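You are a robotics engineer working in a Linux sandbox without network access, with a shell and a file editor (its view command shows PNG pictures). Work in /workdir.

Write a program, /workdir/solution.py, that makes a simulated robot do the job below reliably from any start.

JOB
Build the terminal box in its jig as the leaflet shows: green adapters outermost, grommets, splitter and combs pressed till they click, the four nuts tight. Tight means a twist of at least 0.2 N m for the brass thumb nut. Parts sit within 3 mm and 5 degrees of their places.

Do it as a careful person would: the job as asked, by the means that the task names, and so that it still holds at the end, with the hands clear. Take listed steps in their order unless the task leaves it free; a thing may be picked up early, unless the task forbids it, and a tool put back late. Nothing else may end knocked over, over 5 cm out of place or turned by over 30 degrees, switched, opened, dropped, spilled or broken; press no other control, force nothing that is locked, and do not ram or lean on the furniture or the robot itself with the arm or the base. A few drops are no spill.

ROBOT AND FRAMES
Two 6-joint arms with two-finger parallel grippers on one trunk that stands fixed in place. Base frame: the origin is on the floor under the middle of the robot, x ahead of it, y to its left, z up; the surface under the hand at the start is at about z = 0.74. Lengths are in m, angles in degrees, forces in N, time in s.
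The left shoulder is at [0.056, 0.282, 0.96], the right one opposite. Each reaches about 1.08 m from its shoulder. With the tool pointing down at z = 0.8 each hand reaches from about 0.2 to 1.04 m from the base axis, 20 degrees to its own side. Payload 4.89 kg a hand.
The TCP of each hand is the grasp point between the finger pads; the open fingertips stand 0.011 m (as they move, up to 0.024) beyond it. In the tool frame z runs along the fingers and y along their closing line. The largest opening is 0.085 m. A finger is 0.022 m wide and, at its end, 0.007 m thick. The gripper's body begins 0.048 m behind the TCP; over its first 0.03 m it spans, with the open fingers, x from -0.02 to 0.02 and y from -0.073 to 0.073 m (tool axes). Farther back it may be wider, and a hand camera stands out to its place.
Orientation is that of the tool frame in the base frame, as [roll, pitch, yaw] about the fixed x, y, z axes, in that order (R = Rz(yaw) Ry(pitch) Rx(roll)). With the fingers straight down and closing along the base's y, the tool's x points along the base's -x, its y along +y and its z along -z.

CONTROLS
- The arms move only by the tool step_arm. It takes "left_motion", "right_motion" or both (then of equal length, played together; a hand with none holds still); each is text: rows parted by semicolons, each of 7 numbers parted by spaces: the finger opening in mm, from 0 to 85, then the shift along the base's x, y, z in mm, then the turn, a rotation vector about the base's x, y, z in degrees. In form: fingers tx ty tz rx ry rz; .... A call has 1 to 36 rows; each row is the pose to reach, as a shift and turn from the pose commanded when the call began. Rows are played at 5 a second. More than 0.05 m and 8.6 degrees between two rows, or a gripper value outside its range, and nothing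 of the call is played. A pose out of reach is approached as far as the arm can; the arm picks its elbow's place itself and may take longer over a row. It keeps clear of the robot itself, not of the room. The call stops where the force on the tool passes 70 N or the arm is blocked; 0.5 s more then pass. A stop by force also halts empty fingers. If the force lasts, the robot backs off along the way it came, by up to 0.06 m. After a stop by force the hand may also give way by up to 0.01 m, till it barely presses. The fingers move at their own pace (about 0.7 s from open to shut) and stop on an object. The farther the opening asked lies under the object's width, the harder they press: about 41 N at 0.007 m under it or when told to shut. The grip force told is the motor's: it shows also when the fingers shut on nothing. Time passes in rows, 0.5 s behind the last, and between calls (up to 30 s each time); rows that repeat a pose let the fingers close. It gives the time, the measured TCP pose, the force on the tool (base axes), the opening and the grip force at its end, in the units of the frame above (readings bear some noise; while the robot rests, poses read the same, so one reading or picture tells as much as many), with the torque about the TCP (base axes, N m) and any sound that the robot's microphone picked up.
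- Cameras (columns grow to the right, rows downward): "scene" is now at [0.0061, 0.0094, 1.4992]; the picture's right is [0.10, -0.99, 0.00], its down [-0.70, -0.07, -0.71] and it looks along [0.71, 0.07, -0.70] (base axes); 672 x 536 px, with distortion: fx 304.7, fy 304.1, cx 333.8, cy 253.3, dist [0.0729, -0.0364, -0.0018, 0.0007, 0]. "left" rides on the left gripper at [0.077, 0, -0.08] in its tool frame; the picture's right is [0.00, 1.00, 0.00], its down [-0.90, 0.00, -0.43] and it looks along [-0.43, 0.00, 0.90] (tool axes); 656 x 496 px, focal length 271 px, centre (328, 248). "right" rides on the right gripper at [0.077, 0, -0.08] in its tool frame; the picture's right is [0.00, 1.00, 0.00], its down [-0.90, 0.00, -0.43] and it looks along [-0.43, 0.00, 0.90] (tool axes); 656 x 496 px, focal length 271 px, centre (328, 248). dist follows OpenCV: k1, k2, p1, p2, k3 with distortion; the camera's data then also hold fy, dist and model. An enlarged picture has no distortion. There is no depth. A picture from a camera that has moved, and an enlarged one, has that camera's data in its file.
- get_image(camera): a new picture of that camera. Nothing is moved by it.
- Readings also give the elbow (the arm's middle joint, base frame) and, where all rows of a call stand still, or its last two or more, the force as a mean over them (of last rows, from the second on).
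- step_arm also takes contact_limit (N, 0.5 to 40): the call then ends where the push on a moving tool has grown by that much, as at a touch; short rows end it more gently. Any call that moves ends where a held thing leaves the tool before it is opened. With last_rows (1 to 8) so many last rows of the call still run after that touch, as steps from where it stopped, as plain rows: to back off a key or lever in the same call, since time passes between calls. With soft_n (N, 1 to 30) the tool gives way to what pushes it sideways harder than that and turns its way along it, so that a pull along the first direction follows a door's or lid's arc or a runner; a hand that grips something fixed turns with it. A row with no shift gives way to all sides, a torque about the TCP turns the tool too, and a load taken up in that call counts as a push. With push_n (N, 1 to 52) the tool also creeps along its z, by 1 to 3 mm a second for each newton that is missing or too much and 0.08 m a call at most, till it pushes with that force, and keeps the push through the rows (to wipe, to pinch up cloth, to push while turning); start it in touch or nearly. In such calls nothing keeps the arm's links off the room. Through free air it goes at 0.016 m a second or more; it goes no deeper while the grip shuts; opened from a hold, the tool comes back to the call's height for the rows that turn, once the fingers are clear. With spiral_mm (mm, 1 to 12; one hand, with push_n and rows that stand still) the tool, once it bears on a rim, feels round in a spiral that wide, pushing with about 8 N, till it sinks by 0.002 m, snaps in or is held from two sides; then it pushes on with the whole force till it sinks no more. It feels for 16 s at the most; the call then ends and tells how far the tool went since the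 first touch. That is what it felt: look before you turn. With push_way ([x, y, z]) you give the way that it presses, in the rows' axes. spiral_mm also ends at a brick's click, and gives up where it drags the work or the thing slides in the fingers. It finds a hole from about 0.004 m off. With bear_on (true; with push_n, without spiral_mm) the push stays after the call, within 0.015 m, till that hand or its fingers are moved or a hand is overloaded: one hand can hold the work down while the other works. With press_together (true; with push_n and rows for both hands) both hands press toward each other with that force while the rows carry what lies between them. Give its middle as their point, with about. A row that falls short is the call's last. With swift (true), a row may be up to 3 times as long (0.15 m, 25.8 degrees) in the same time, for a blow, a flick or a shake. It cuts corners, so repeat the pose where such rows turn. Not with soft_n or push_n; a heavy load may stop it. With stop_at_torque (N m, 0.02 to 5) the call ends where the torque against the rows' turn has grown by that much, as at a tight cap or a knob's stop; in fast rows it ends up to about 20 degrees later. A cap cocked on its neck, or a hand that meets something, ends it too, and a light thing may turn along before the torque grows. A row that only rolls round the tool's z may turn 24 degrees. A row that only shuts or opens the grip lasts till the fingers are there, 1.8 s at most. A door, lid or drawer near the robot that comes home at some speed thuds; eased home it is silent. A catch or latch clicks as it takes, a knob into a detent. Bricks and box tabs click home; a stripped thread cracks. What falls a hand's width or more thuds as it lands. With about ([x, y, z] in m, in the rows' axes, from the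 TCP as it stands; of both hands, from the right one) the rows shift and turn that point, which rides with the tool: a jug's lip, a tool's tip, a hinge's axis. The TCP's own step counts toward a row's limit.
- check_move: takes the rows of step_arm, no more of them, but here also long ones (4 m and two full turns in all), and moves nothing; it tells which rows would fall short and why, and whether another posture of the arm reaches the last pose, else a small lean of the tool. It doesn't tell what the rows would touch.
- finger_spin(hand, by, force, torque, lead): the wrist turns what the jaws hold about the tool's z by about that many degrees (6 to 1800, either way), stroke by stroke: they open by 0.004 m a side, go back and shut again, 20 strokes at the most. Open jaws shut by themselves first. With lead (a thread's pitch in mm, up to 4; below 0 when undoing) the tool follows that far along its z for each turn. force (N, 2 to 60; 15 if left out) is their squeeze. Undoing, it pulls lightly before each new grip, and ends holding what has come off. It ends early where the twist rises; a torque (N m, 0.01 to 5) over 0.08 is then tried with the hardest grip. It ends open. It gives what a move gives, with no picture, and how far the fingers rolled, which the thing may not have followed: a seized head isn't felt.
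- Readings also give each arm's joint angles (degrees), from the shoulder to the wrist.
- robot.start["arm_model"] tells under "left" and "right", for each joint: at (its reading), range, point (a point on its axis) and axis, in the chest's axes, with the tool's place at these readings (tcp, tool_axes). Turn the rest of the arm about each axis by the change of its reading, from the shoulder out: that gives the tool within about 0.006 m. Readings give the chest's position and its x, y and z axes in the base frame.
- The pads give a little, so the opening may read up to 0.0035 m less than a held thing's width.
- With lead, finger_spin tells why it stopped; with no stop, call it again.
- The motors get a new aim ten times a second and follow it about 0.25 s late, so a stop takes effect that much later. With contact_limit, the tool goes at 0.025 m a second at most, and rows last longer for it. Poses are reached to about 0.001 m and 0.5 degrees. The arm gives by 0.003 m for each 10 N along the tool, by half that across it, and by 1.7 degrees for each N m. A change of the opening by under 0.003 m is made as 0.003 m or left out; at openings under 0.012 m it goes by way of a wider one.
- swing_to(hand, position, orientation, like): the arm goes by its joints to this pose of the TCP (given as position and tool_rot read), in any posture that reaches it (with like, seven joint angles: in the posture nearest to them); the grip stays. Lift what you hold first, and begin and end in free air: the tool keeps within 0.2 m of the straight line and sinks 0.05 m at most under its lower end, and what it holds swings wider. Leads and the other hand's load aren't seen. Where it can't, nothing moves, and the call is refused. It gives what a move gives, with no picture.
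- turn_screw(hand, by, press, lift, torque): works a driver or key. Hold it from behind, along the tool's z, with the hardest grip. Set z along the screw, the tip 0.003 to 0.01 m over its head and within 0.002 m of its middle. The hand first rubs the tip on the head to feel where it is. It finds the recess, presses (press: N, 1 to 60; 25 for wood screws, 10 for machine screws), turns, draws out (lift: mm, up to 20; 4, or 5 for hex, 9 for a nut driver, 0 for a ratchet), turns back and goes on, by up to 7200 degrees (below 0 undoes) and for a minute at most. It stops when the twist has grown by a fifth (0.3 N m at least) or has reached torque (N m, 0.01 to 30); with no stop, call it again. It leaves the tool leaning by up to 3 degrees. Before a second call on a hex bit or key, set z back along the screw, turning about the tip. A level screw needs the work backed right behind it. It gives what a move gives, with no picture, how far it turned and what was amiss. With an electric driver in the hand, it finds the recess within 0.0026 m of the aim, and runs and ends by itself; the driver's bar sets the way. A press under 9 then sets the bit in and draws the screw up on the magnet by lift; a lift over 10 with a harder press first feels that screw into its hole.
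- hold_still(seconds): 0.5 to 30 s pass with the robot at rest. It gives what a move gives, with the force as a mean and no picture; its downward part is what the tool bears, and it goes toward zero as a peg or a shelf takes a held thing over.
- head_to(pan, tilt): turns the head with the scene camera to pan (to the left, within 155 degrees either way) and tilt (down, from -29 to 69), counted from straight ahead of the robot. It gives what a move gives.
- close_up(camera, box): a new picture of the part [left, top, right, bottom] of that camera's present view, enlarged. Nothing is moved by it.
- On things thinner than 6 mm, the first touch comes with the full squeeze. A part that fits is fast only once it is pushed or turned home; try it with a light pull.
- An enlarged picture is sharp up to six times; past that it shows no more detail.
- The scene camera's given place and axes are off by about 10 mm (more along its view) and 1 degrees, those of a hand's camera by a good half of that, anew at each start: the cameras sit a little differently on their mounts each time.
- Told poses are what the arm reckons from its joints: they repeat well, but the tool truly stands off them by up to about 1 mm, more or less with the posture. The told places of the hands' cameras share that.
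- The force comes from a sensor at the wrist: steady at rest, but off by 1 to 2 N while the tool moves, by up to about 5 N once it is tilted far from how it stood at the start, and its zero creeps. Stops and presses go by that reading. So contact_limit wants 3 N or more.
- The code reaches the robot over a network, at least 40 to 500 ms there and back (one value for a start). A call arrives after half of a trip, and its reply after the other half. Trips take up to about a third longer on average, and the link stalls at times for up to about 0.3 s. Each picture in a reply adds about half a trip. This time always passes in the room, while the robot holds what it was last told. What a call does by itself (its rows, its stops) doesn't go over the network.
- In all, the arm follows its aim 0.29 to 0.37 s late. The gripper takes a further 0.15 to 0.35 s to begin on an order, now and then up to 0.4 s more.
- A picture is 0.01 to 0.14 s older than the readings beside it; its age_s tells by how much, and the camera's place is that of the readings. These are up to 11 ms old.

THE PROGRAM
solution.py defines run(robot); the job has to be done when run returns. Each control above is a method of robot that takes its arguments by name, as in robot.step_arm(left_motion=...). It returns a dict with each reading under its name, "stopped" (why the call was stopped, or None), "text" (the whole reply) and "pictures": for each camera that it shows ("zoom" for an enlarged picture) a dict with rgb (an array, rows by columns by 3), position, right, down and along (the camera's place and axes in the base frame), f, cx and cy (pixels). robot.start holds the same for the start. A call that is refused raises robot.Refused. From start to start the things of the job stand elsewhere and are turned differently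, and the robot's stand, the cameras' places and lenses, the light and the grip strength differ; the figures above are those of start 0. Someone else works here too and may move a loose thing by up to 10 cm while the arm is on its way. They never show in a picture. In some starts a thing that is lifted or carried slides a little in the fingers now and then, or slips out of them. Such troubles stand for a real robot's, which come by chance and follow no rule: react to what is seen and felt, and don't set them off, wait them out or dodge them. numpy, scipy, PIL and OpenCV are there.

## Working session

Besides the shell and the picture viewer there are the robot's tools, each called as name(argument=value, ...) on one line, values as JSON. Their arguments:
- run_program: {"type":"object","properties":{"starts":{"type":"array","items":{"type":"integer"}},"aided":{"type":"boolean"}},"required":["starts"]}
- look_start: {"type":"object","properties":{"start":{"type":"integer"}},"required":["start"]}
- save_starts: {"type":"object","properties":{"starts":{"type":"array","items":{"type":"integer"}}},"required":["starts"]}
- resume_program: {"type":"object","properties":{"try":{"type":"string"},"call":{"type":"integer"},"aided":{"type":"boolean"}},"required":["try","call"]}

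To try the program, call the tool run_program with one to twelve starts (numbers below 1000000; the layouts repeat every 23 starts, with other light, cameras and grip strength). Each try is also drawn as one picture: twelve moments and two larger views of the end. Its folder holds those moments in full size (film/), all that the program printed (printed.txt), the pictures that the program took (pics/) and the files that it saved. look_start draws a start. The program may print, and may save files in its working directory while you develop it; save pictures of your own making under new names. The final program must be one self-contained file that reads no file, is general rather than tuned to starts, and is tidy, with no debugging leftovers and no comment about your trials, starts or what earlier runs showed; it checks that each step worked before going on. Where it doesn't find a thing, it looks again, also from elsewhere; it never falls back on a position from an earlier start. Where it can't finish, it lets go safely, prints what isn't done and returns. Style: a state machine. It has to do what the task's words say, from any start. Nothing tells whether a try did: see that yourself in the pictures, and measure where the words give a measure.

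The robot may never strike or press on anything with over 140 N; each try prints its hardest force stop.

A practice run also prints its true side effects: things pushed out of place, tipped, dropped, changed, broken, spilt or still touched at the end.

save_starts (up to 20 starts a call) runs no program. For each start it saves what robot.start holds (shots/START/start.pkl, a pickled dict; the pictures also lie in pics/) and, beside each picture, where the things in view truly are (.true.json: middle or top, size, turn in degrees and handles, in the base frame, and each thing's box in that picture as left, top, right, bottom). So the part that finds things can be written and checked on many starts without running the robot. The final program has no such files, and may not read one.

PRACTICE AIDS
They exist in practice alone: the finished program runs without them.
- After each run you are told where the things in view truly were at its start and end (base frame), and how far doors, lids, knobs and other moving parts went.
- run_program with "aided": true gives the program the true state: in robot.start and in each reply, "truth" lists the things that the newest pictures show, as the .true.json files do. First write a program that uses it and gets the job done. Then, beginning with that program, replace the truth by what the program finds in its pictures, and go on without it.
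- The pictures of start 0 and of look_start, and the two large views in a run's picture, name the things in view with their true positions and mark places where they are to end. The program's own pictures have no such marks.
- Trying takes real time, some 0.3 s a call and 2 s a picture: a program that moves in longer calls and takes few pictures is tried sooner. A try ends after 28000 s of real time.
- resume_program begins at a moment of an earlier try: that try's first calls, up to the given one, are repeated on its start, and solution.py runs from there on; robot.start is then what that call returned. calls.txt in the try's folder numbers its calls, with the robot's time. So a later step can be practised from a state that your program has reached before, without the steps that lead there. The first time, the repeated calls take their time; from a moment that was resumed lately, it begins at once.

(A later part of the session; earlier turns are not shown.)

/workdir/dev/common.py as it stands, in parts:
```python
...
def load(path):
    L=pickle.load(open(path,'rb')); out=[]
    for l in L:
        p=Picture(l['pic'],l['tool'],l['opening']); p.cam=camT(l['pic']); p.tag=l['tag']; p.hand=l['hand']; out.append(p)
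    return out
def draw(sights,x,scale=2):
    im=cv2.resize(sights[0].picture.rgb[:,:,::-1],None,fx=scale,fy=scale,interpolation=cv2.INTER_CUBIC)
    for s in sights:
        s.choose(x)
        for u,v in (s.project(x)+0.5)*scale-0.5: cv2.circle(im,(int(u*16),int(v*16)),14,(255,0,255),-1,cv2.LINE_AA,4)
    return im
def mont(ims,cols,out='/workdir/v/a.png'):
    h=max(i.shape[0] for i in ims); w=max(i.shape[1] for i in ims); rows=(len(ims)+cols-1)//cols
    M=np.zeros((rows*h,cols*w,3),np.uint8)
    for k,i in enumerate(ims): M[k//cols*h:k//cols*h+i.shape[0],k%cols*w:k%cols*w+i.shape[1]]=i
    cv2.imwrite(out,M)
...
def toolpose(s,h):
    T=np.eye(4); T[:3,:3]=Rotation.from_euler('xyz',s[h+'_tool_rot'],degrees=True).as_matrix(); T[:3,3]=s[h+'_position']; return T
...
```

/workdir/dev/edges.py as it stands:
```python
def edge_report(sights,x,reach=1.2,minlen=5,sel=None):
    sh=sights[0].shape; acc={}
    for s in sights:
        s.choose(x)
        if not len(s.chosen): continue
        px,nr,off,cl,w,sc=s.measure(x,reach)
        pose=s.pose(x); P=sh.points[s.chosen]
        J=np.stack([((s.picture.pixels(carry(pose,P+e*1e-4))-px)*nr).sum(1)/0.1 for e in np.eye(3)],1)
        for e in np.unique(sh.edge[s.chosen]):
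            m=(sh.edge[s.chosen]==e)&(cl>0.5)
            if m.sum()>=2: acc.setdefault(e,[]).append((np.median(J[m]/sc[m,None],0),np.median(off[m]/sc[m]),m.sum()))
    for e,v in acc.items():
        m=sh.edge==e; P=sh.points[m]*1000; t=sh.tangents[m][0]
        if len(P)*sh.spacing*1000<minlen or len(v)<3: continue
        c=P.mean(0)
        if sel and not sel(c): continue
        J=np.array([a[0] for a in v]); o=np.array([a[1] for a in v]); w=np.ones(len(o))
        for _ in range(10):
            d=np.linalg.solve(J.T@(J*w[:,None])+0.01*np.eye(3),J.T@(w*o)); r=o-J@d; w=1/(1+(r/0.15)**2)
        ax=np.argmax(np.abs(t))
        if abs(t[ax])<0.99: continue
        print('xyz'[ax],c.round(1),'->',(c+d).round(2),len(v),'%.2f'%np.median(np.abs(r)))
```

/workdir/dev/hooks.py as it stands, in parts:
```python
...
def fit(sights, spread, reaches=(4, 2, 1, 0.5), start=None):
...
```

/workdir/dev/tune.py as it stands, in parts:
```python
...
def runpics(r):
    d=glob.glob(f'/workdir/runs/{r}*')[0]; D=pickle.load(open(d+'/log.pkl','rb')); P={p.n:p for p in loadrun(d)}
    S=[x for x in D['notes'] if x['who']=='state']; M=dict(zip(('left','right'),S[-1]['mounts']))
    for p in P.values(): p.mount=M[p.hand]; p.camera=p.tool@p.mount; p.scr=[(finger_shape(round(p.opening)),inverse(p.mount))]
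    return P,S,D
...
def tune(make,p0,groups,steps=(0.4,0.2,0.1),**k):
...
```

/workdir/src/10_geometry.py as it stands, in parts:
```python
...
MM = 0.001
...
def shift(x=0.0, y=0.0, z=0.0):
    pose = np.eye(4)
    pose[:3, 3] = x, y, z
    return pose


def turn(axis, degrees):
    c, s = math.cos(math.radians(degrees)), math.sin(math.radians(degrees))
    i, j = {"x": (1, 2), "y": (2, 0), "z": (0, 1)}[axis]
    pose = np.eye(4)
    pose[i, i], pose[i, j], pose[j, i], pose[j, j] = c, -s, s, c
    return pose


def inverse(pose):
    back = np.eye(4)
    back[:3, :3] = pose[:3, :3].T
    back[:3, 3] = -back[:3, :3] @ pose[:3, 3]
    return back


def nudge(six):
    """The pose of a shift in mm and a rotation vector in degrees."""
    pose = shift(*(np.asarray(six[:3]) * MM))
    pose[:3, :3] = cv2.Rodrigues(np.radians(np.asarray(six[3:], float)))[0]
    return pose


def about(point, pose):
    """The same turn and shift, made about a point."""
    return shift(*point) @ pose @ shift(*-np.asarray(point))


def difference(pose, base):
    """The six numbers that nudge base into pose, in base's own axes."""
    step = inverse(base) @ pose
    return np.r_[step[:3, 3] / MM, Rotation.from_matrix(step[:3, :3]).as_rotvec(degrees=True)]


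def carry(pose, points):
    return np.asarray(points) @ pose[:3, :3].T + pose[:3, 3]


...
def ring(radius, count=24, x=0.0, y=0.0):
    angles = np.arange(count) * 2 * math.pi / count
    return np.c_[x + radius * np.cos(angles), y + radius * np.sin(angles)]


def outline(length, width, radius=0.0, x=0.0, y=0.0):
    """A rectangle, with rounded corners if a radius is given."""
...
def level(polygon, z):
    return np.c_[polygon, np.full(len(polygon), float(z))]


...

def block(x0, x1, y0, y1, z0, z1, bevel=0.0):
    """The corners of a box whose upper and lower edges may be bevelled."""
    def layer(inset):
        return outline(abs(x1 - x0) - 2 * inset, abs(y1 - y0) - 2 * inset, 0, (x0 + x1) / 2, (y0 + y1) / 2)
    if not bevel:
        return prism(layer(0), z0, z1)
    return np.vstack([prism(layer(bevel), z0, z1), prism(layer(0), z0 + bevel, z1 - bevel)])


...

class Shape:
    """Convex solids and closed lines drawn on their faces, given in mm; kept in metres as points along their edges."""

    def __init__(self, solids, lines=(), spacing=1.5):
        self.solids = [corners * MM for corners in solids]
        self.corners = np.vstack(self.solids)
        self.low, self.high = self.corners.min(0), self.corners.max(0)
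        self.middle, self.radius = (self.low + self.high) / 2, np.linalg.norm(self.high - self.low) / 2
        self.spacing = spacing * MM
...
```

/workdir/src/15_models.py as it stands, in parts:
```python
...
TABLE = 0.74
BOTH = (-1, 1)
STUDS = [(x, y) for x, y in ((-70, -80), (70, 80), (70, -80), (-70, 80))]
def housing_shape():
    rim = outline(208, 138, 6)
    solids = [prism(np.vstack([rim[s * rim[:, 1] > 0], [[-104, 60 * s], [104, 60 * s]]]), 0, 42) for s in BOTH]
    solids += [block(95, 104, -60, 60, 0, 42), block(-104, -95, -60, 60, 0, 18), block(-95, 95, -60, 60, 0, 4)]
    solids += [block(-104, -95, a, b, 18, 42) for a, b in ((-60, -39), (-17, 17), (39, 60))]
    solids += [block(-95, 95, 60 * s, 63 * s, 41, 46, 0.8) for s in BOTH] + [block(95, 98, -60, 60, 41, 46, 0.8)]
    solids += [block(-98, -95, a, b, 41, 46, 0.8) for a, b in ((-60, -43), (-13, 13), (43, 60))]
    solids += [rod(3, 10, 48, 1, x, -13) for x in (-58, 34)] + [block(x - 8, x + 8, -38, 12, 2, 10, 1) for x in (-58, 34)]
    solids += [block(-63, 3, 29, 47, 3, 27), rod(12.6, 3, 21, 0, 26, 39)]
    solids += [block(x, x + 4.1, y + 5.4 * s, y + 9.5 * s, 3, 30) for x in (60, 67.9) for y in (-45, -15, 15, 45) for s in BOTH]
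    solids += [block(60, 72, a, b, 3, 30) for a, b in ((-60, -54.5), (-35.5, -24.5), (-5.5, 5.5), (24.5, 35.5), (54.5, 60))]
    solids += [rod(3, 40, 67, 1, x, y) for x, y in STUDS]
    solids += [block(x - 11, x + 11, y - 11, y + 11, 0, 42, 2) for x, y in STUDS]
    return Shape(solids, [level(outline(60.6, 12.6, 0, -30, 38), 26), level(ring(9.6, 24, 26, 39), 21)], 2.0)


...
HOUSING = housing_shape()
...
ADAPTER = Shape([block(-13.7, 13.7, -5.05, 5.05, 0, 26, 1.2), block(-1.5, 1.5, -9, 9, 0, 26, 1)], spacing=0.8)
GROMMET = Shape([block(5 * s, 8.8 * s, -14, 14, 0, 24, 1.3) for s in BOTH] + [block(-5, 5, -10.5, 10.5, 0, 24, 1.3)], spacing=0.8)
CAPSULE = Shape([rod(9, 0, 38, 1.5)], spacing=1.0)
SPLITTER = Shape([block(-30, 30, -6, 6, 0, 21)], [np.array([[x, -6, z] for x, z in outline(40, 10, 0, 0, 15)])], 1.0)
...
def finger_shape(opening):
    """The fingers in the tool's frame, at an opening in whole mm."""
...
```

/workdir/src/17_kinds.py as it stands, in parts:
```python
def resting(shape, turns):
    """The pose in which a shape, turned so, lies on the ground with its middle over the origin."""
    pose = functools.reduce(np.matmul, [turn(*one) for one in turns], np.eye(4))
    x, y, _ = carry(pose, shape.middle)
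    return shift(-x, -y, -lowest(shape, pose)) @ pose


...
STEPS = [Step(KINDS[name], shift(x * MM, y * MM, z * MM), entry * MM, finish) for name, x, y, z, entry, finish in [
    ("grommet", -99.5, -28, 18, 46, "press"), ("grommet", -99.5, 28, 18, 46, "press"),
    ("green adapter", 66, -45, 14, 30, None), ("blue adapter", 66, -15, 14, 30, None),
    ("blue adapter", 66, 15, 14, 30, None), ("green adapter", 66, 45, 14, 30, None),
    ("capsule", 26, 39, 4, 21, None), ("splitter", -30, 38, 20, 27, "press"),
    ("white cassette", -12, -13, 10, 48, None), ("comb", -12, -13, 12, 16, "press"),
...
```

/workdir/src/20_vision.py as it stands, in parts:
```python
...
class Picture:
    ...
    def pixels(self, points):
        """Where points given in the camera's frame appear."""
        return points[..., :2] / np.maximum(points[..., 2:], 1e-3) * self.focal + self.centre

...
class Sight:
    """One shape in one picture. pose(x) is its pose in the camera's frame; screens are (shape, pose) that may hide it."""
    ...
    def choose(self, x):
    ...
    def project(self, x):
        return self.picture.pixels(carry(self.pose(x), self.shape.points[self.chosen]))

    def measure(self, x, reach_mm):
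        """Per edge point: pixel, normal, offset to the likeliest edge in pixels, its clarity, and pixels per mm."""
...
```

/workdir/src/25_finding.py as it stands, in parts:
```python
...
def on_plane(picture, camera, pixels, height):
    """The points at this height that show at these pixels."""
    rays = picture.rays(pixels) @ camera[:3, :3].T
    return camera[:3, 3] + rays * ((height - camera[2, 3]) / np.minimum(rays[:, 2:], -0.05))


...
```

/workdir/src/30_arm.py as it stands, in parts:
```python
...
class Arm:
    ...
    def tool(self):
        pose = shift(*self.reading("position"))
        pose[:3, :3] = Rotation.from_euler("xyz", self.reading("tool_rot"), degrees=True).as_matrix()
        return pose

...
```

View /workdir/v/a.png

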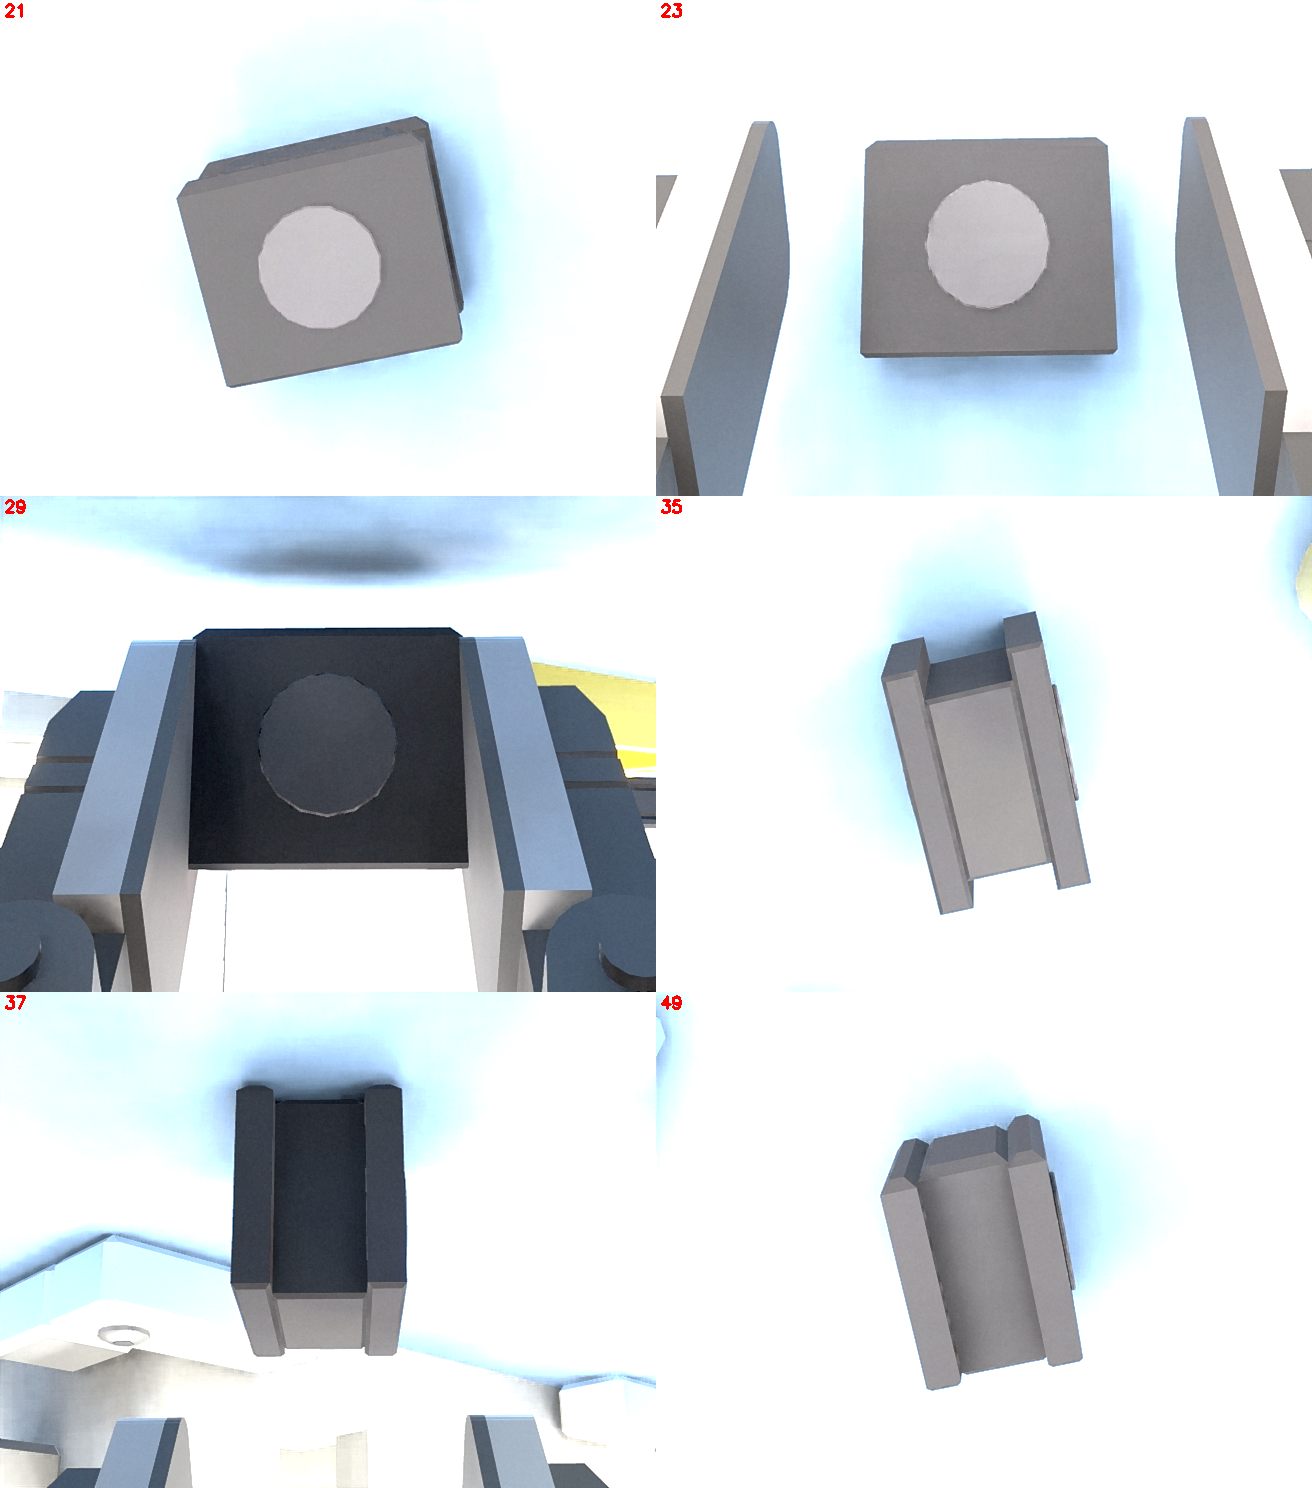

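```bash
cd /workdir && python3 - <<'E'
import re
s=open('src/10_geometry.py').read()
a=s.index('def block('); b=s.index('class Shape')
s=s[:a]+'''def block(x0, x1, y0, y1, z0, z1, top=0.0, foot=0.0):
    """The corners of a box whose upper and lower edges may be bevelled."""
    return np.vstack([level(outline(abs(x1 - x0) - 2 * inset, abs(y1 - y0) - 2 * inset, 0, (x0 + x1) / 2, (y0 + y1) / 2), z)
                      for inset, z in {(foot, z0), (0, z0 + foot), (0, z1 - top), (top, z1)}])


def rod(radius, z0, z1, top=0.0, foot=0.0, x=0.0, y=0.0):
    """The corners of an upright cylinder whose upper and lower edges may be bevelled."""
    return np.vstack([level(ring(radius - inset, 24, x, y), z)
                      for inset, z in {(foot, z0), (0, z0 + foot), (0, z1 - top), (top, z1)}])


'''+s[b:]
open('src/10_geometry.py','w').write(s)
s=open('src/15_models.py').read()
s=s.replace("rod(3, 10, 48, 1, x, -13)","rod(3, 10, 48, 1, 0, x, -13)").replace("rod(12.6, 3, 21, 0, 26, 39)","rod(12.6, 3, 21, 0, 0, 26, 39)").replace("rod(3, 40, 67, 1, x, y)","rod(3, 40, 67, 1, 0, x, y)")
s=s.replace("0, 42, 2) for x, y in STUDS]","0, 42, 2) for x, y in STUDS]")
open('src/15_models.py','w').write(s)
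E
cat > /tmp/g.py <<'E'
exec(open('/workdir/dev/tune.py').read())
P,S,D=runpics('009')
def make(inner,outer,hw,cw,cx,h,foot,top):
    return Shape([block(inner*s,outer*s,-hw,hw,0,h,top,foot) for s in BOTH]+[block(-cx,cx,-cw,cw,0,h,top,foot)],spacing=0.8)
p0=[5,8.8,14,10.6,5,24,1.3,0.5]
sh=make(*p0)
def near(n): return P[min(P,key=lambda k:abs(k-n))]
groups=[]
for ns,rests in (((21,23),[[("y",90)]]),((35,37),[[]]),((49,52),[[("x",90)]]),((63,65),[[]])):
    ps=[near(n) for n in ns]
    c=on_plane(ps[0],ps[0].camera,[ps[0].size/2],TABLE+.01)[0]
    best=None
    for r in rests:
        R=resting(sh,r)
        for yaw in range(0,360,10):
            pose=shift(c[0],c[1],TABLE)@turn('z',yaw)@R
            mid=carry(pose,sh.middle)
            Ss=[Sight(p,sh,lambda x,p=p:inverse(p.camera)@about(mid,nudge(x))@pose,p.scr) for p in ps]
            f=fit(Ss,(4,4,1,0,0,8),(3,2,1,.5))
            if f.support>0.5: print(ns,yaw,f.x.round(2),round(f.support,2))
            if best is None or f.support>best[0]: best=(f.support,about(mid,nudge(f.x))@pose)
    groups.append((ps,best[1])); print(ns,best[0])
pickle.dump([([p.n for p in ps],T) for ps,T in groups],open('/tmp/gg.pkl','wb'))
p=tune(make,p0,groups)
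E
timeout 500 python3 -u /tmp/g.py
```

```text
(21, 23) 70 [ 0.01  0.29  0.75  0.    0.   32.79] 0.79
(21, 23) 80 [ 0.02  0.29  0.8   0.    0.   22.89] 0.79
(21, 23) 90 [ 0.02  0.29  0.8   0.    0.   12.91] 0.79
(21, 23) 100 [0.02 0.29 0.81 0.   0.   2.92] 0.79
(21, 23) 110 [ 0.02  0.29  0.81  0.    0.   -7.07] 0.79
(21, 23) 120 [  0.02   0.29   0.81   0.     0.   -17.06] 0.79
(21, 23) 130 [  0.02   0.29   0.81   0.     0.   -27.05] 0.78
(21, 23) 250 [-0.02  0.29  0.69  0.    0.   32.6 ] 0.7
(21, 23) 260 [-0.    0.29  0.9   0.    0.   22.94] 0.69
(21, 23) 270 [-0.    0.29  0.9   0.    0.   12.96] 0.69
(21, 23) 280 [-0.    0.29  0.91  0.    0.    2.98] 0.69
(21, 23) 290 [-0.    0.29  0.91  0.    0.   -7.01] 0.69
(21, 23) 300 [ -0.     0.29   0.91   0.     0.   -16.99] 0.69
(21, 23) 310 [ -0.     0.29   0.91   0.     0.   -26.98] 0.69
(21, 23) 0.7913112630672524
(35, 37) 40 [ 1.05 -1.   -0.08  0.    0.    3.52] 0.78
(35, 37) 50 [ 1.05 -1.   -0.08  0.    0.   -6.47] 0.79
(35, 37) 60 [  1.1   -0.94  -0.08   0.     0.   -15.17] 0.69
(35, 37) 220 [ 1.05 -1.   -0.08  0.    0.    3.52] 0.78
(35, 37) 230 [ 1.05 -1.   -0.08  0.    0.   -6.47] 0.79
(35, 37) 240 [  1.1   -0.94  -0.08   0.     0.   -15.18] 0.69
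(35, 37) 0.7850615382085443
(49, 52) 110 [-0.34  0.2  -0.09  0.    0.   23.06] 0.72
(49, 52) 120 [-0.34  0.15  0.    0.    0.   13.49] 0.73
(49, 52) 130 [-0.34  0.15  0.    0.    0.    3.52] 0.73
(49, 52) 140 [-0.34  0.15  0.01  0.    0.   -6.46] 0.73
(49, 52) 150 [ -0.34   0.15   0.     0.     0.   -16.42] 0.73
(49, 52) 300 [-0.18  0.34  1.07  0.    0.   13.38] 0.68
(49, 52) 310 [-0.18  0.34  1.07  0.    0.    3.42] 0.68
(49, 52) 320 [-0.18  0.34  1.06  0.    0.   -6.54] 0.68
(49, 52) 330 [ -0.19   0.33   1.02   0.     0.   -16.5 ] 0.68
(49, 52) 0.7280050271862404
(63, 65) 120 [ 0.8   0.45 -0.07  0.    0.   13.56] 0.75
(63, 65) 130 [ 0.8   0.45 -0.07  0.    0.    3.56] 0.75
(63, 65) 140 [ 0.8   0.45 -0.07  0.    0.   -6.43] 0.75
(63, 65) 150 [  0.8    0.45  -0.07   0.     0.   -16.42] 0.75
(63, 65) 300 [ 0.8   0.45 -0.07  0.    0.   13.56] 0.75
(63, 65) 310 [ 0.8   0.45 -0.07  0.    0.    3.56] 0.75
(63, 65) 320 [ 0.8   0.45 -0.07  0.    0.   -6.43] 0.75
(63, 65) 330 [  0.8    0.45  -0.07   0.     0.   -16.42] 0.75
(63, 65) 0.7490026812555927
   [ 0.   -0.    0.14  0.    0.    0.13] 0.78 0.41
   [-0.   -0.   -0.    0.    0.   -0.01] 0.79 0.42
   [-0.    0.    0.01  0.    0.    0.01] 0.73 0.29
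   [ 0.  0. -0.  0.  0.  0.] 0.75 0.47
[ 5.   9.  14.1 10.6  4.6 23.8  1.4  0.1] 1352
   [ 0.07  0.16 -0.68  0.    0.    0.18] 0.76 0.52
   [ 0.01  0.06 -0.14  0.    0.   -0.02] 0.81 0.45
   [ 0.1  -0.03 -0.43  0.    0.   -0.17] 0.61 0.33
   [ 0.08  0.02 -0.45  0.    0.   -0.15] 0.85 0.56
```

```bash
cd /workdir && cat > /tmp/g2.py <<'E'
exec(open('/workdir/dev/tune.py').read())
P,S,D=runpics('009')
def make(inner,outer,hw,cw,cx,h,foot,top):
    return Shape([block(inner*s,outer*s,-hw,hw,0,h,top,foot) for s in BOTH]+[block(-cx,cx,-cw,cw,0,h,top,foot)],spacing=0.8)
sh=make(4.9,8.9,14,10.6,4.9,24,1.3,0.4)
st=[s for s in S if s['name']=='insert'][0]
p=P[70]; H=st['housing']; held=st['held']
s1=Sight(p,sh,lambda x:inverse(p.mount)@nudge(x)@held,p.scr)
r=fit([s1],[2,.5,2,1,3,1],(2,1,.5)); print(r)
h2=nudge(r.x)@held
s2=Sight(p,HOUSING,lambda x:inverse(p.camera)@H@nudge(x),p.scr+[(sh,inverse(p.mount)@h2)])
r2=fit([s2],[1,1,.3,0,0,0],(2,1,.5)); print(r2)
print('grommet in housing',difference(p.tool@h2,H@STEPS[0].seat), 'nominal',difference(p.tool@held,H@STEPS[0].seat))
for e in D['log'][70:75]:
    if 'left_position' in e['reply']: print(e['n'],e['call'],difference(toolpose(e['reply'],'left')@h2,H@STEPS[0].seat),e['reply']['left_force'],e['reply']['text'][:0])
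print(D['log'][72]['args']); print(D['log'][72]['reply']['text'])
p.rgb=(255*(p.rgb/255.)**0.6).astype(np.uint8)
im=draw([s1],r.x,2); s2.choose(np.zeros(6))
for u,v in (s2.project(np.zeros(6))+0.5)*2-0.5: cv2.circle(im,(int(u*16),int(v*16)),24,(0,0,255),-1,cv2.LINE_AA,4)
mont([im],1)
E
timeout 500 python3 -u /tmp/g2.py
```

```text
Fit(x=array([-0.855,  0.016,  1.751,  0.203,  0.301, -0.051]), support=np.float64(0.7881755657046179), seen=np.float64(301.75768349950255), doubt=array([0.26 , 0.069, 0.3  , 0.348, 0.388, 0.263]))
Fit(x=array([ 0.137, -0.121,  0.23 ,  0.   ,  0.   ,  0.   ]), support=np.float64(0.5660470136419697), seen=np.float64(280.78314148663645), doubt=array([0.057, 0.157, 0.197, 0.   , 0.   , 0.   ]))
grommet in housing [  0.705   1.279  31.167  -0.946   0.317 179.988] nominal [  0.601   0.579  32.915  -0.628  -0.157 179.94 ]
72 step_arm [  0.55    1.358  28.974  -0.79   -0.469 179.986] [-0.7, 0.7, 0.6] 
73 step_arm [  0.083   1.281  22.681  -0.01   -1.095 179.489] [-0.4, -0.1, 0.8] 
74 step_arm [  0.083   1.381  22.781  -0.01   -1.095 179.489] [0.2, -0.1, 0.7] 
75 step_arm [  0.383   1.581  51.281  -0.01   -1.095 179.489] [0.3, 0.0, 0.2] 
{'left_motion': '9.600 -0.021 0.018 -1.945 0.008 -0.013 -0.014; 9.600 -0.043 0.037 -3.890 0.016 -0.026 -0.029; 9.600 -0.064 0.055 -5.834 0.024 -0.039 -0.043; 9.600 -0.085 0.074 -7.779 0.032 -0.052 -0.058; 9.600 -0.106 0.092 -9.724 0.040 -0.065 -0.072; 9.600 -0.128 0.110 -11.669 0.049 -0.077 -0.087; 9.600 -0.149 0.129 -13.613 0.057 -0.090 -0.101; 9.600 -0.170 0.147 -15.558 0.065 -0.103 -0.116; 9.600 -0.192 0.165 -17.503 0.073 -0.116 -0.130; 9.600 -0.213 0.184 -19.448 0.081 -0.129 -0.145; 9.600 -0.234 0.202 -21.393 0.089 -0.142 -0.159; 9.600 -0.255 0.221 -23.337 0.097 -0.155 -0.173; 9.600 -0.277 0.239 -25.282 0.105 -0.168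 -0.188; 9.600 -0.298 0.257 -27.227 0.114 -0.180 -0.202; 9.600 -0.319 0.276 -29.172 0.122 -0.193 -0.217; 9.600 -0.341 0.294 -31.116 0.130 -0.206 -0.231', 'contact_limit': 8}
clock: 185.5
left_position: [0.7677, 0.1987, 0.8126]
left_tool_rot: [179.8, 1.0, 179.3]
left_force: [-0.4, -0.1, 0.8]
left_torque: [0.01, -0.02, 0.01]
left_opening: 0.0179
left_grasp_force: 32.6
left_joint angles: [7.1, 44.1, 0.0, 78.6, 123.7, 90.4, 6.4]
left_elbow: [0.3529, 0.3769, 1.2648]
right_position: [0.5503, -0.4996, 1.0499]
right_tool_rot: [179.9, 0.0, 179.8]
right_force: [0.3, -0.4, -0.3]
right_torque: [0.06, 0.05, -0.01]
right_opening: 0.0851
right_grasp_force: 0.0
right_joint angles: [-24.9, -0.3, 0.0, 104.1, 103.7, 89.9, -24.7]
right_elbow: [0.061, -0.4132, 1.3849]
left joints allow a turn about the tool's z of: [180.0, -160.0]
chest position: [-0.0, -0.0, 0.96]
chest axes: [[1.0, 0.0, 0.0], [0.0, 1.0, 0.0], [0.0, 0.0, 1.0]]
head pan, tilt: [5.9, 44.4]
stopped in row 7 (left hand): the force on the tool changed by as much as was asked; the commanded pose now lies on the row's line, as far along as the tool got
```

View /workdir/v/a.png

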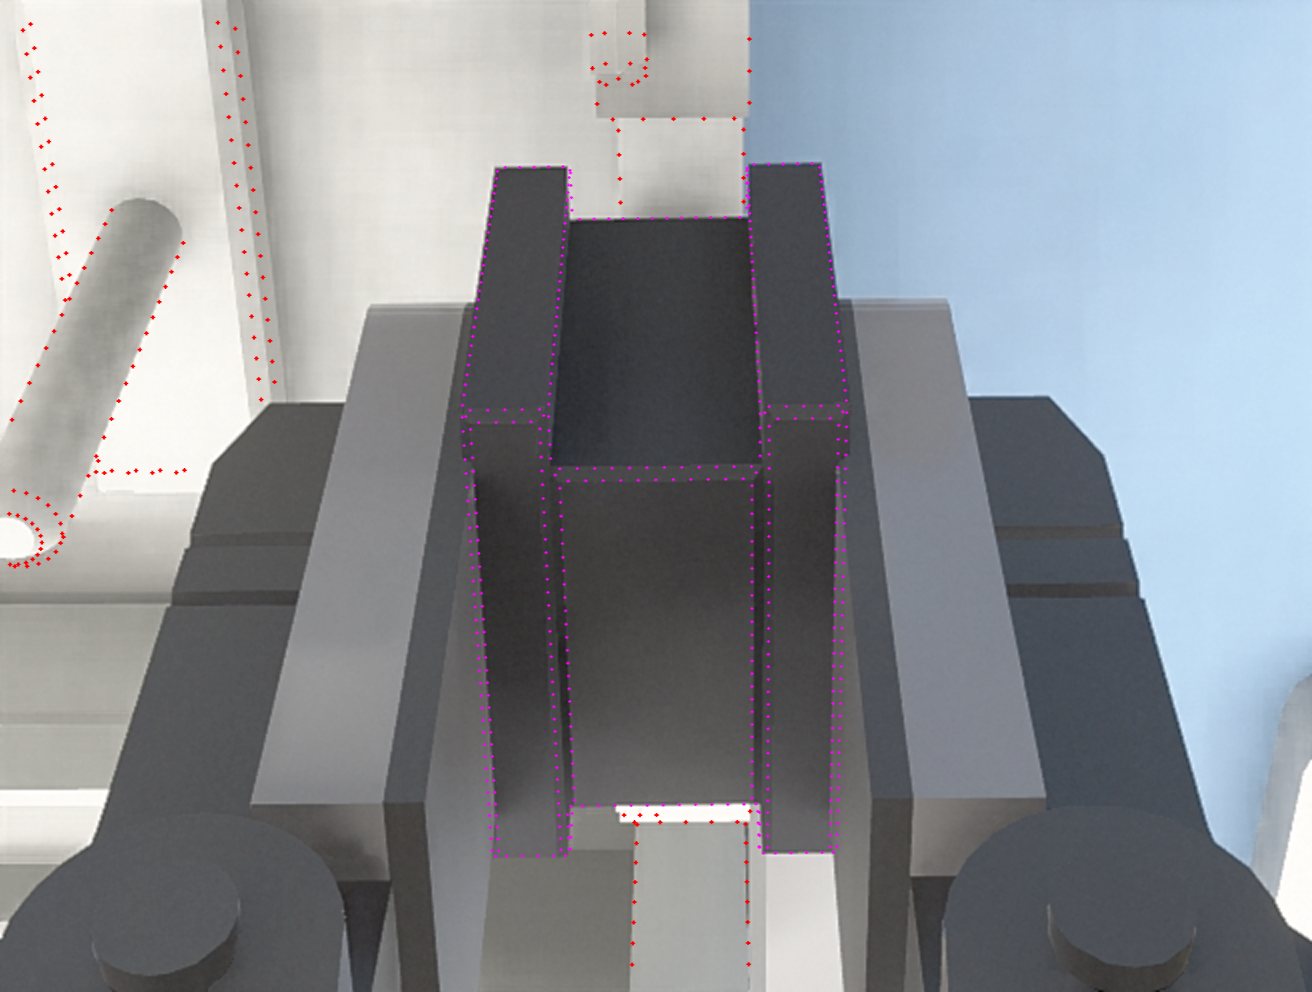

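```bash
cd /workdir && cat >> dev/tune.py <<'E'
def jointfit(make,p0,groups,spread=(3,3,0.15,0,0,4),pspread=1.0,rounds=4,verbose=True):
    """least squares over shape parameters and poses"""
    p=np.array(p0,float); xs=[np.zeros(6) for _ in groups]; spread=np.array(spread,float); free=np.flatnonzero(spread>0)
    for rnd,reach in enumerate([1.5,1,0.6,0.4,0.3,0.3,0.3][:rounds+3]):
        sh=make(*p); n=len(p)+len(free)*len(groups); A=np.zeros((n,n)); b=np.zeros(n)
        A[:len(p),:len(p)]+=np.eye(len(p))/pspread**2; b[:len(p)]-=(p-p0)/pspread**2
        dsh=[]
        for i in range(len(p)):
            q=p.copy(); q[i]+=0.02; s2=make(*q)
            from scipy.spatial import cKDTree
            _,j=cKDTree(np.c_[s2.points*1000,np.abs(s2.tangents)]).query(np.c_[sh.points*1000,np.abs(sh.tangents)])
            d=(s2.points[j]-sh.points); d-=sh.tangents*(d*sh.tangents).sum(1)[:,None]; d[np.linalg.norm(d,axis=1)>1e-4]=0; dsh.append(d/0.02)
        sup=[]
        for g,(ps,pose) in enumerate(groups):
            mid=carry(pose,sh.middle) if rnd==0 else mids[g]
            if rnd==0: mids=mids+[mid] if g else [mid]
            x=xs[g]; idx=np.r_[np.arange(len(p)),len(p)+g*len(free)+np.arange(len(free))]
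            for k,f in enumerate(free): A[idx[len(p)+k],idx[len(p)+k]]+=1/spread[f]**2; b[idx[len(p)+k]]-=x[f]/spread[f]**2
            fo=to=0
            for pic in ps:
                s=Sight(pic,sh,lambda x,pic=pic:inverse(pic.camera)@about(mid,nudge(x))@pose,pic.scr); s.choose(x)
                if not len(s.chosen): continue
                px,nr,off,cl,wt,sc=s.measure(x,reach); T=s.pose(x)
                J=[((pic.pixels(carry(T,sh.points[s.chosen]+0.01*d[s.chosen]))-px)*nr).sum(1)/0.01 for d in dsh]
                J+=[((s.project(x+0.01*np.eye(6)[f])-px)*nr).sum(1)/0.01 for f in free]; J=np.array(J).T
                w=wt*sh.spacing/MM*cl/np.hypot(0.5,0.1*sc)**2/4/(1+(off/np.maximum(0.4*reach*sc,0.5))**2)
                A[np.ix_(idx,idx)]+=J.T@(J*w[:,None]); b[idx]+=J.T@(w*off); fo+=wt@(cl*(np.abs(off)<np.maximum(.2*sc,.9))); to+=wt.sum()
            sup.append(fo/max(to,1e-9))
        d=np.linalg.solve(A,b); p+=d[:len(p)]
        for g in range(len(groups)): xs[g][free]+=d[len(p)+g*len(free):][:len(free)]
    if verbose:
        print('p',p.round(2),'+-',np.sqrt(np.diag(np.linalg.inv(A)))[:len(p)].round(2),'sup',np.round(sup,2))
        for x in xs: print('   ',x.round(2))
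    return p,[(ps,about(m,nudge(x))@pose) for (ps,pose),m,x in zip(groups,mids,xs)]
def overlay(sh,groups,scale=1,gamma=0.7,cols=2):
    ims=[]
    for ps,pose in groups:
        for pic in ps:
            s=Sight(pic,sh,lambda x:inverse(pic.camera)@pose,pic.scr); s.choose(0)
            im=cv2.resize((255*(pic.rgb[:,:,::-1]/255.)**gamma).astype(np.uint8),None,fx=scale,fy=scale,interpolation=cv2.INTER_CUBIC if scale>1 else cv2.INTER_AREA)
            for u,v in (s.project(0)+0.5)*scale-0.5: cv2.circle(im,(int(u*16),int(v*16)),12,(255,0,255),-1,cv2.LINE_AA,4)
            ims.append(im)
    mont(ims,cols)
E
cat > /tmp/g.py <<'E'
exec(open('/workdir/dev/tune.py').read())
P,S,D=runpics('009')
def make(inner,outer,hw,cw,h,foot,top):
    return Shape([block(inner*s,outer*s,-hw,hw,0,h,top,foot) for s in BOTH]+[block(-inner,inner,-cw,cw,0,h,top,foot)],spacing=0.8)
groups=[([P[n] for n in ns],T) for ns,T in pickle.load(open('/tmp/gg.pkl','rb'))]
p,g=jointfit(make,[4.9,8.9,14,10.6,24,1.3,0.4],[groups[1],groups[3]])
p,g=jointfit(make,[4.9,8.9,14,10.6,24,1.3,0.4],[groups[1],groups[3]],spread=(3,3,2,0,0,4))
p,g=jointfit(make,[4.9,8.9,14,10.6,24,1.3,0.4],groups,spread=(3,3,2,0,0,4))
E
timeout 500 python3 -u /tmp/g.py
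```

```text
p [ 4.82  9.05 14.02 10.65 23.47  1.27  0.11] +- [0.02 0.02 0.03 0.03 0.11 0.13 0.02] sup [0.65 0.79]
    [-0.02  0.01  0.1   0.    0.    0.43]
    [ 0.06  0.03 -0.12  0.    0.   -0.11]
p [ 4.82  9.06 14.03 10.65 23.53  1.28  0.11] +- [0.02 0.02 0.03 0.03 0.2  0.23 0.02] sup [0.66 0.79]
    [-0.02  0.02  0.1   0.    0.    0.44]
    [ 0.09  0.06 -0.25  0.    0.   -0.11]
p [ 4.9   9.04 14.   10.61 23.77  1.22  0.06] +- [0.02 0.01 0.02 0.02 0.03 0.04 0.01] sup [0.64 0.62 0.57 0.78]
    [-0.01  0.18 -0.75  0.    0.    0.18]
    [-0.04  0.07  0.07  0.    0.    0.44]
    [ 0.23 -0.06 -0.62  0.    0.   -0.04]
    [ 0.08  0.06 -0.51  0.    0.   -0.09]
```

```bash
cd /workdir && cat > /tmp/g2.py <<'E'
exec(open('/workdir/dev/tune.py').read())
P,S,D=runpics('009')
def make(inner,outer,hw,cw,h,foot,top):
    return Shape([block(inner*s,outer*s,-hw,hw,0,h,top,foot) for s in BOTH]+[block(-inner,inner,-cw,cw,0,h,top,foot)],spacing=0.8)
st=[s for s in S if s['name']=='insert'][0]
p=P[70]; H=st['housing']; held=st['held']
for prm in ([4.9,8.9,14,10.6,24,1.3,0.4],[4.85,9,14,10.6,23.5,1.3,0.4],[4.85,9,14,10.6,23.5,1.3,0.0],[4.85,9,14,10.6,23.7,1.3,0.4]):
    sh=make(*prm)
    s1=Sight(p,sh,lambda x:inverse(p.mount)@nudge(x)@held,p.scr)
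    for sp in ([2,.5,2,1,3,1],[1,.5,.1,.3,.3,.3]):
        r=fit([s1],sp,(2,1,.5)); print(prm,r.x.round(2),round(r.support,2))
print(held)
E
timeout 500 python3 -u /tmp/g2.py
```

```text
[4.9, 8.9, 14, 10.6, 24, 1.3, 0.4] [-0.86  0.02  1.75  0.2   0.3  -0.05] 0.79
[4.9, 8.9, 14, 10.6, 24, 1.3, 0.4] [ 0.37  0.03  0.07  0.11 -0.08 -0.1 ] 0.66
[4.85, 9, 14, 10.6, 23.5, 1.3, 0.4] [-0.82  0.03  1.21  0.22  0.84 -0.  ] 0.75
[4.85, 9, 14, 10.6, 23.5, 1.3, 0.4] [ 0.2   0.07  0.06  0.12  0.16 -0.11] 0.73
[4.85, 9, 14, 10.6, 23.5, 1.3, 0.0] [-1.15  0.18  1.53  0.44  1.42 -0.23] 0.84
[4.85, 9, 14, 10.6, 23.5, 1.3, 0.0] [ 0.41  0.12  0.05  0.16 -0.09 -0.11] 0.72
[4.85, 9, 14, 10.6, 23.7, 1.3, 0.4] [-0.87  0.03  1.48  0.22  0.62 -0.  ] 0.75
[4.85, 9, 14, 10.6, 23.7, 1.3, 0.4] [ 0.26  0.07  0.07  0.12  0.08 -0.1 ] 0.72
[[-0.    1.    0.    0.  ]
 [ 1.    0.    0.    0.  ]
 [ 0.    0.   -1.    0.03]
 [ 0.    0.    0.    1.  ]]
```

```bash
cd /workdir && ls runs/005_start0 runs/005_start0/pics | head -20; cat dev/parts.py; python3 - <<'E'
import re
s=open('src/15_models.py').read()
a=s.index('GROMMET = '); b=s.index('CAPSULE = ')
s=s[:a]+'''GROMMET = Shape([block(4.85 * s, 9 * s, -14, 14, 0, 23.6, 0.4, 1.3) for s in BOTH] + [block(-4.85, 4.85, -10.6, 10.6, 0, 23.6, 0.4, 1.3)],
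                spacing=0.8)
'''+s[b:]
open('src/15_models.py','w').write(s)
E
```

```text
runs/005_start0:
calls.txt
film
film.png
log.pkl
pics
printed.txt
solution.py

runs/005_start0/pics:
000_left.json
000_left.png
000_right.json
000_right.png
000_scene.json
000_scene.png
004_zoom.json
004_zoom.png
008_zoom.json
008_zoom.png
exec(open('/workdir/dev/common.py').read()); exec(open('dev/edges.py').read())
A=load('runs/004_start0/log.pkl');B=load('runs/005_start0/log.pkl')
M=nudge([2.67,0.99,5.92,0.716,-0.265,0.42])@nudge([-0.539,-0.923,0,-0.209,0.068,0.091])
def go(name,sh,T,ps,sel=None,minlen=3,reach=0.9):
    print('==',name)
    S=[Sight(p,sh,lambda x,p=p,k=k: inverse(p.cam@M)@nudge(np.r_[x[3+3*k:6+3*k],0,0,0])@T@nudge([x[0],x[1],0,0,0,x[2]])) for k,p in enumerate(ps)]
    r=fit(S,[3,3,2]+[0.25]*(3*len(ps)),(4,2,1,0.5)); print(r.x.round(2),round(r.support,2))
    edge_report(S,r.x,reach,minlen,sel)
    return S,r.x
ims=[]
ad=Shape([block(-13.5,13.5,-5,5,0,26,1),block(-1.5,1.5,-9,9,0,26,1)],[],0.7)
S,x=go('adapter',ad,shift(.634,.019,.74)@turn('z',71),B[0:4]); ims.append(draw([S[2]],x,0.9))
cap=Shape([rod(9,0,38,1.5)],[],1)
S,x=go('capsule',cap,shift(.72,-.117,.74),B[4:7]); ims.append(draw([S[0]],x,0.9))
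yel=Shape([prism(outline(112,56,6),0,12)],[level(ring(3.5,16,s*46,0),12) for s in(-1,1)]+[level(outline(80,50),12)],1.5)
cas=Shape([block(-56,-40,-28,28,0,12),block(40,56,-28,28,0,12),block(-40,40,25,28,0,12),block(-40,40,-28,-25,0,12),block(-40,40,-25,25,0,2),block(-22.3,22.3,-13.3,13.3,2,5)],[level(outline(40.6,22.6),4)],1)
S,x=go('yellow',cas,shift(.758,.355,.74)@turn('z',-88),B[11:15],lambda c:c[2]<11 and abs(c[0])<45,reach=1.5); ims.append(draw([S[2]],x,0.9))
cov=Shape([prism(outline(208,138,6),0,8),block(-25,25,-6,6,7,26,2)]+[block(x-10,x+10,y*69,y*91,0,8) for x in(-70,70) for y in(-1,1)],[level(ring(3.5,16,x,y),8) for x in(-70,70) for y in(-80,80)],2)
S,x=go('cover',cov,shift(.91,.355,.74)@turn('z',-93),B[18:22],lambda c:c[0]>-26 and c[1]<70,reach=1.5); ims.append(draw([S[2]],x,0.9))
gr=Shape([block(-9,-5,-14,14,-12,12,1),block(5,9,-14,14,-12,12,1),block(-5,5,-10.6,10.6,-12,12,1)],[],0.7)
S,x=go('grommet',gr,shift(.865,.552,.749)@turn('z',-167)@turn('y',90),B[22:26]); ims.append(draw([S[2]],x,0.9))
sp=Shape([block(-30,30,-10.5,10.5,0,12)],[level(outline(40,10,0,0,3.5),12)],1)
S,x=go('splitter',sp,shift(.631,.101,.74)@turn('z',-160),B[26:30]); ims.append(draw([S[2]],x,0.9))
cb=Shape([block(-20,20,-11,11,0,7.5)],[],1)
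S,x=go('comb',cb,shift(.721,.603,.74)@turn('z',-157),B[30:34]); ims.append(draw([S[2]],x,0.9))
nut=Shape([rod(12.3,5,15,1),rod(7,0,5)],[level(ring(3.2,16),15)],1)
S,x=go('nut',nut,shift(.644,.357,.74),B[34:38]); ims.append(draw([S[2]],x,0.9))
mont([i[30:-30,70:-70] for i in ims],4)
```

```bash
cd /workdir && cat > dev/p5.py <<'E'
exec(open('/workdir/dev/tune.py').read())
B=load('runs/005_start0/log.pkl')
_,S9,_=runpics('009'); MM9=dict(zip(('left','right'),S9[-1]['mounts']))
for p in B: p.mount=MM9[p.hand]; p.camera=p.tool@p.mount; p.scr=[(finger_shape(round(p.opening)),inverse(p.mount))]
def grp(sl,T): return [([p],T) for p in B[sl]]
G=dict(adapter=grp(slice(0,4),shift(.634,.019,.74)@turn('z',71)),capsule=grp(slice(4,7),shift(.72,-.117,.74)),
 yellow=grp(slice(11,15),shift(.758,.355,.74)@turn('z',-88)),white=grp(slice(7,11),shift(.696,.504,.74)@turn('z',-89)),lid=grp(slice(15,18),shift(.958,.044,.74)@turn('z',-56)),
 cover=grp(slice(18,22),shift(.91,.355,.74)@turn('z',-93)),splitter=grp(slice(26,30),shift(.631,.101,.74)@turn('z',-160)@resting(SPLITTER,[('x',-90)])),
 comb=grp(slice(30,34),shift(.721,.603,.74)@turn('z',-157)),nut=grp(slice(34,38),shift(.644,.357,.74)),gasket=grp(slice(38,41),shift(.967,-.24,.74)@turn('z',-130)))
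def pre(sh,g):
    out=[]
    for ps,T in g:
        mid=carry(T,sh.middle)
        r=fit([Sight(p,sh,lambda x,p=p:inverse(p.camera)@about(mid,nudge(x))@T,p.scr) for p in ps],(3,3,.1,0,0,2),(4,2,1,.5)); out.append((ps,about(mid,nudge(r.x))@T))
    return out
E
cat > /tmp/g.py <<'E'
exec(open('/workdir/dev/p5.py').read())
ims=[]
for k,idx in (('adapter',(0,1,2)),('splitter',(1,2,3)),('comb',(0,1,2)),('nut',(0,1,2))):
    for i in idx: ims.append(cv2.resize(G[k][i][0][0].rgb[40:-40,90:-90,::-1],None,fx=0.9,fy=0.9))
mont(ims,3)
E
timeout 500 python3 -u /tmp/g.py
```

```text
(no output)
```

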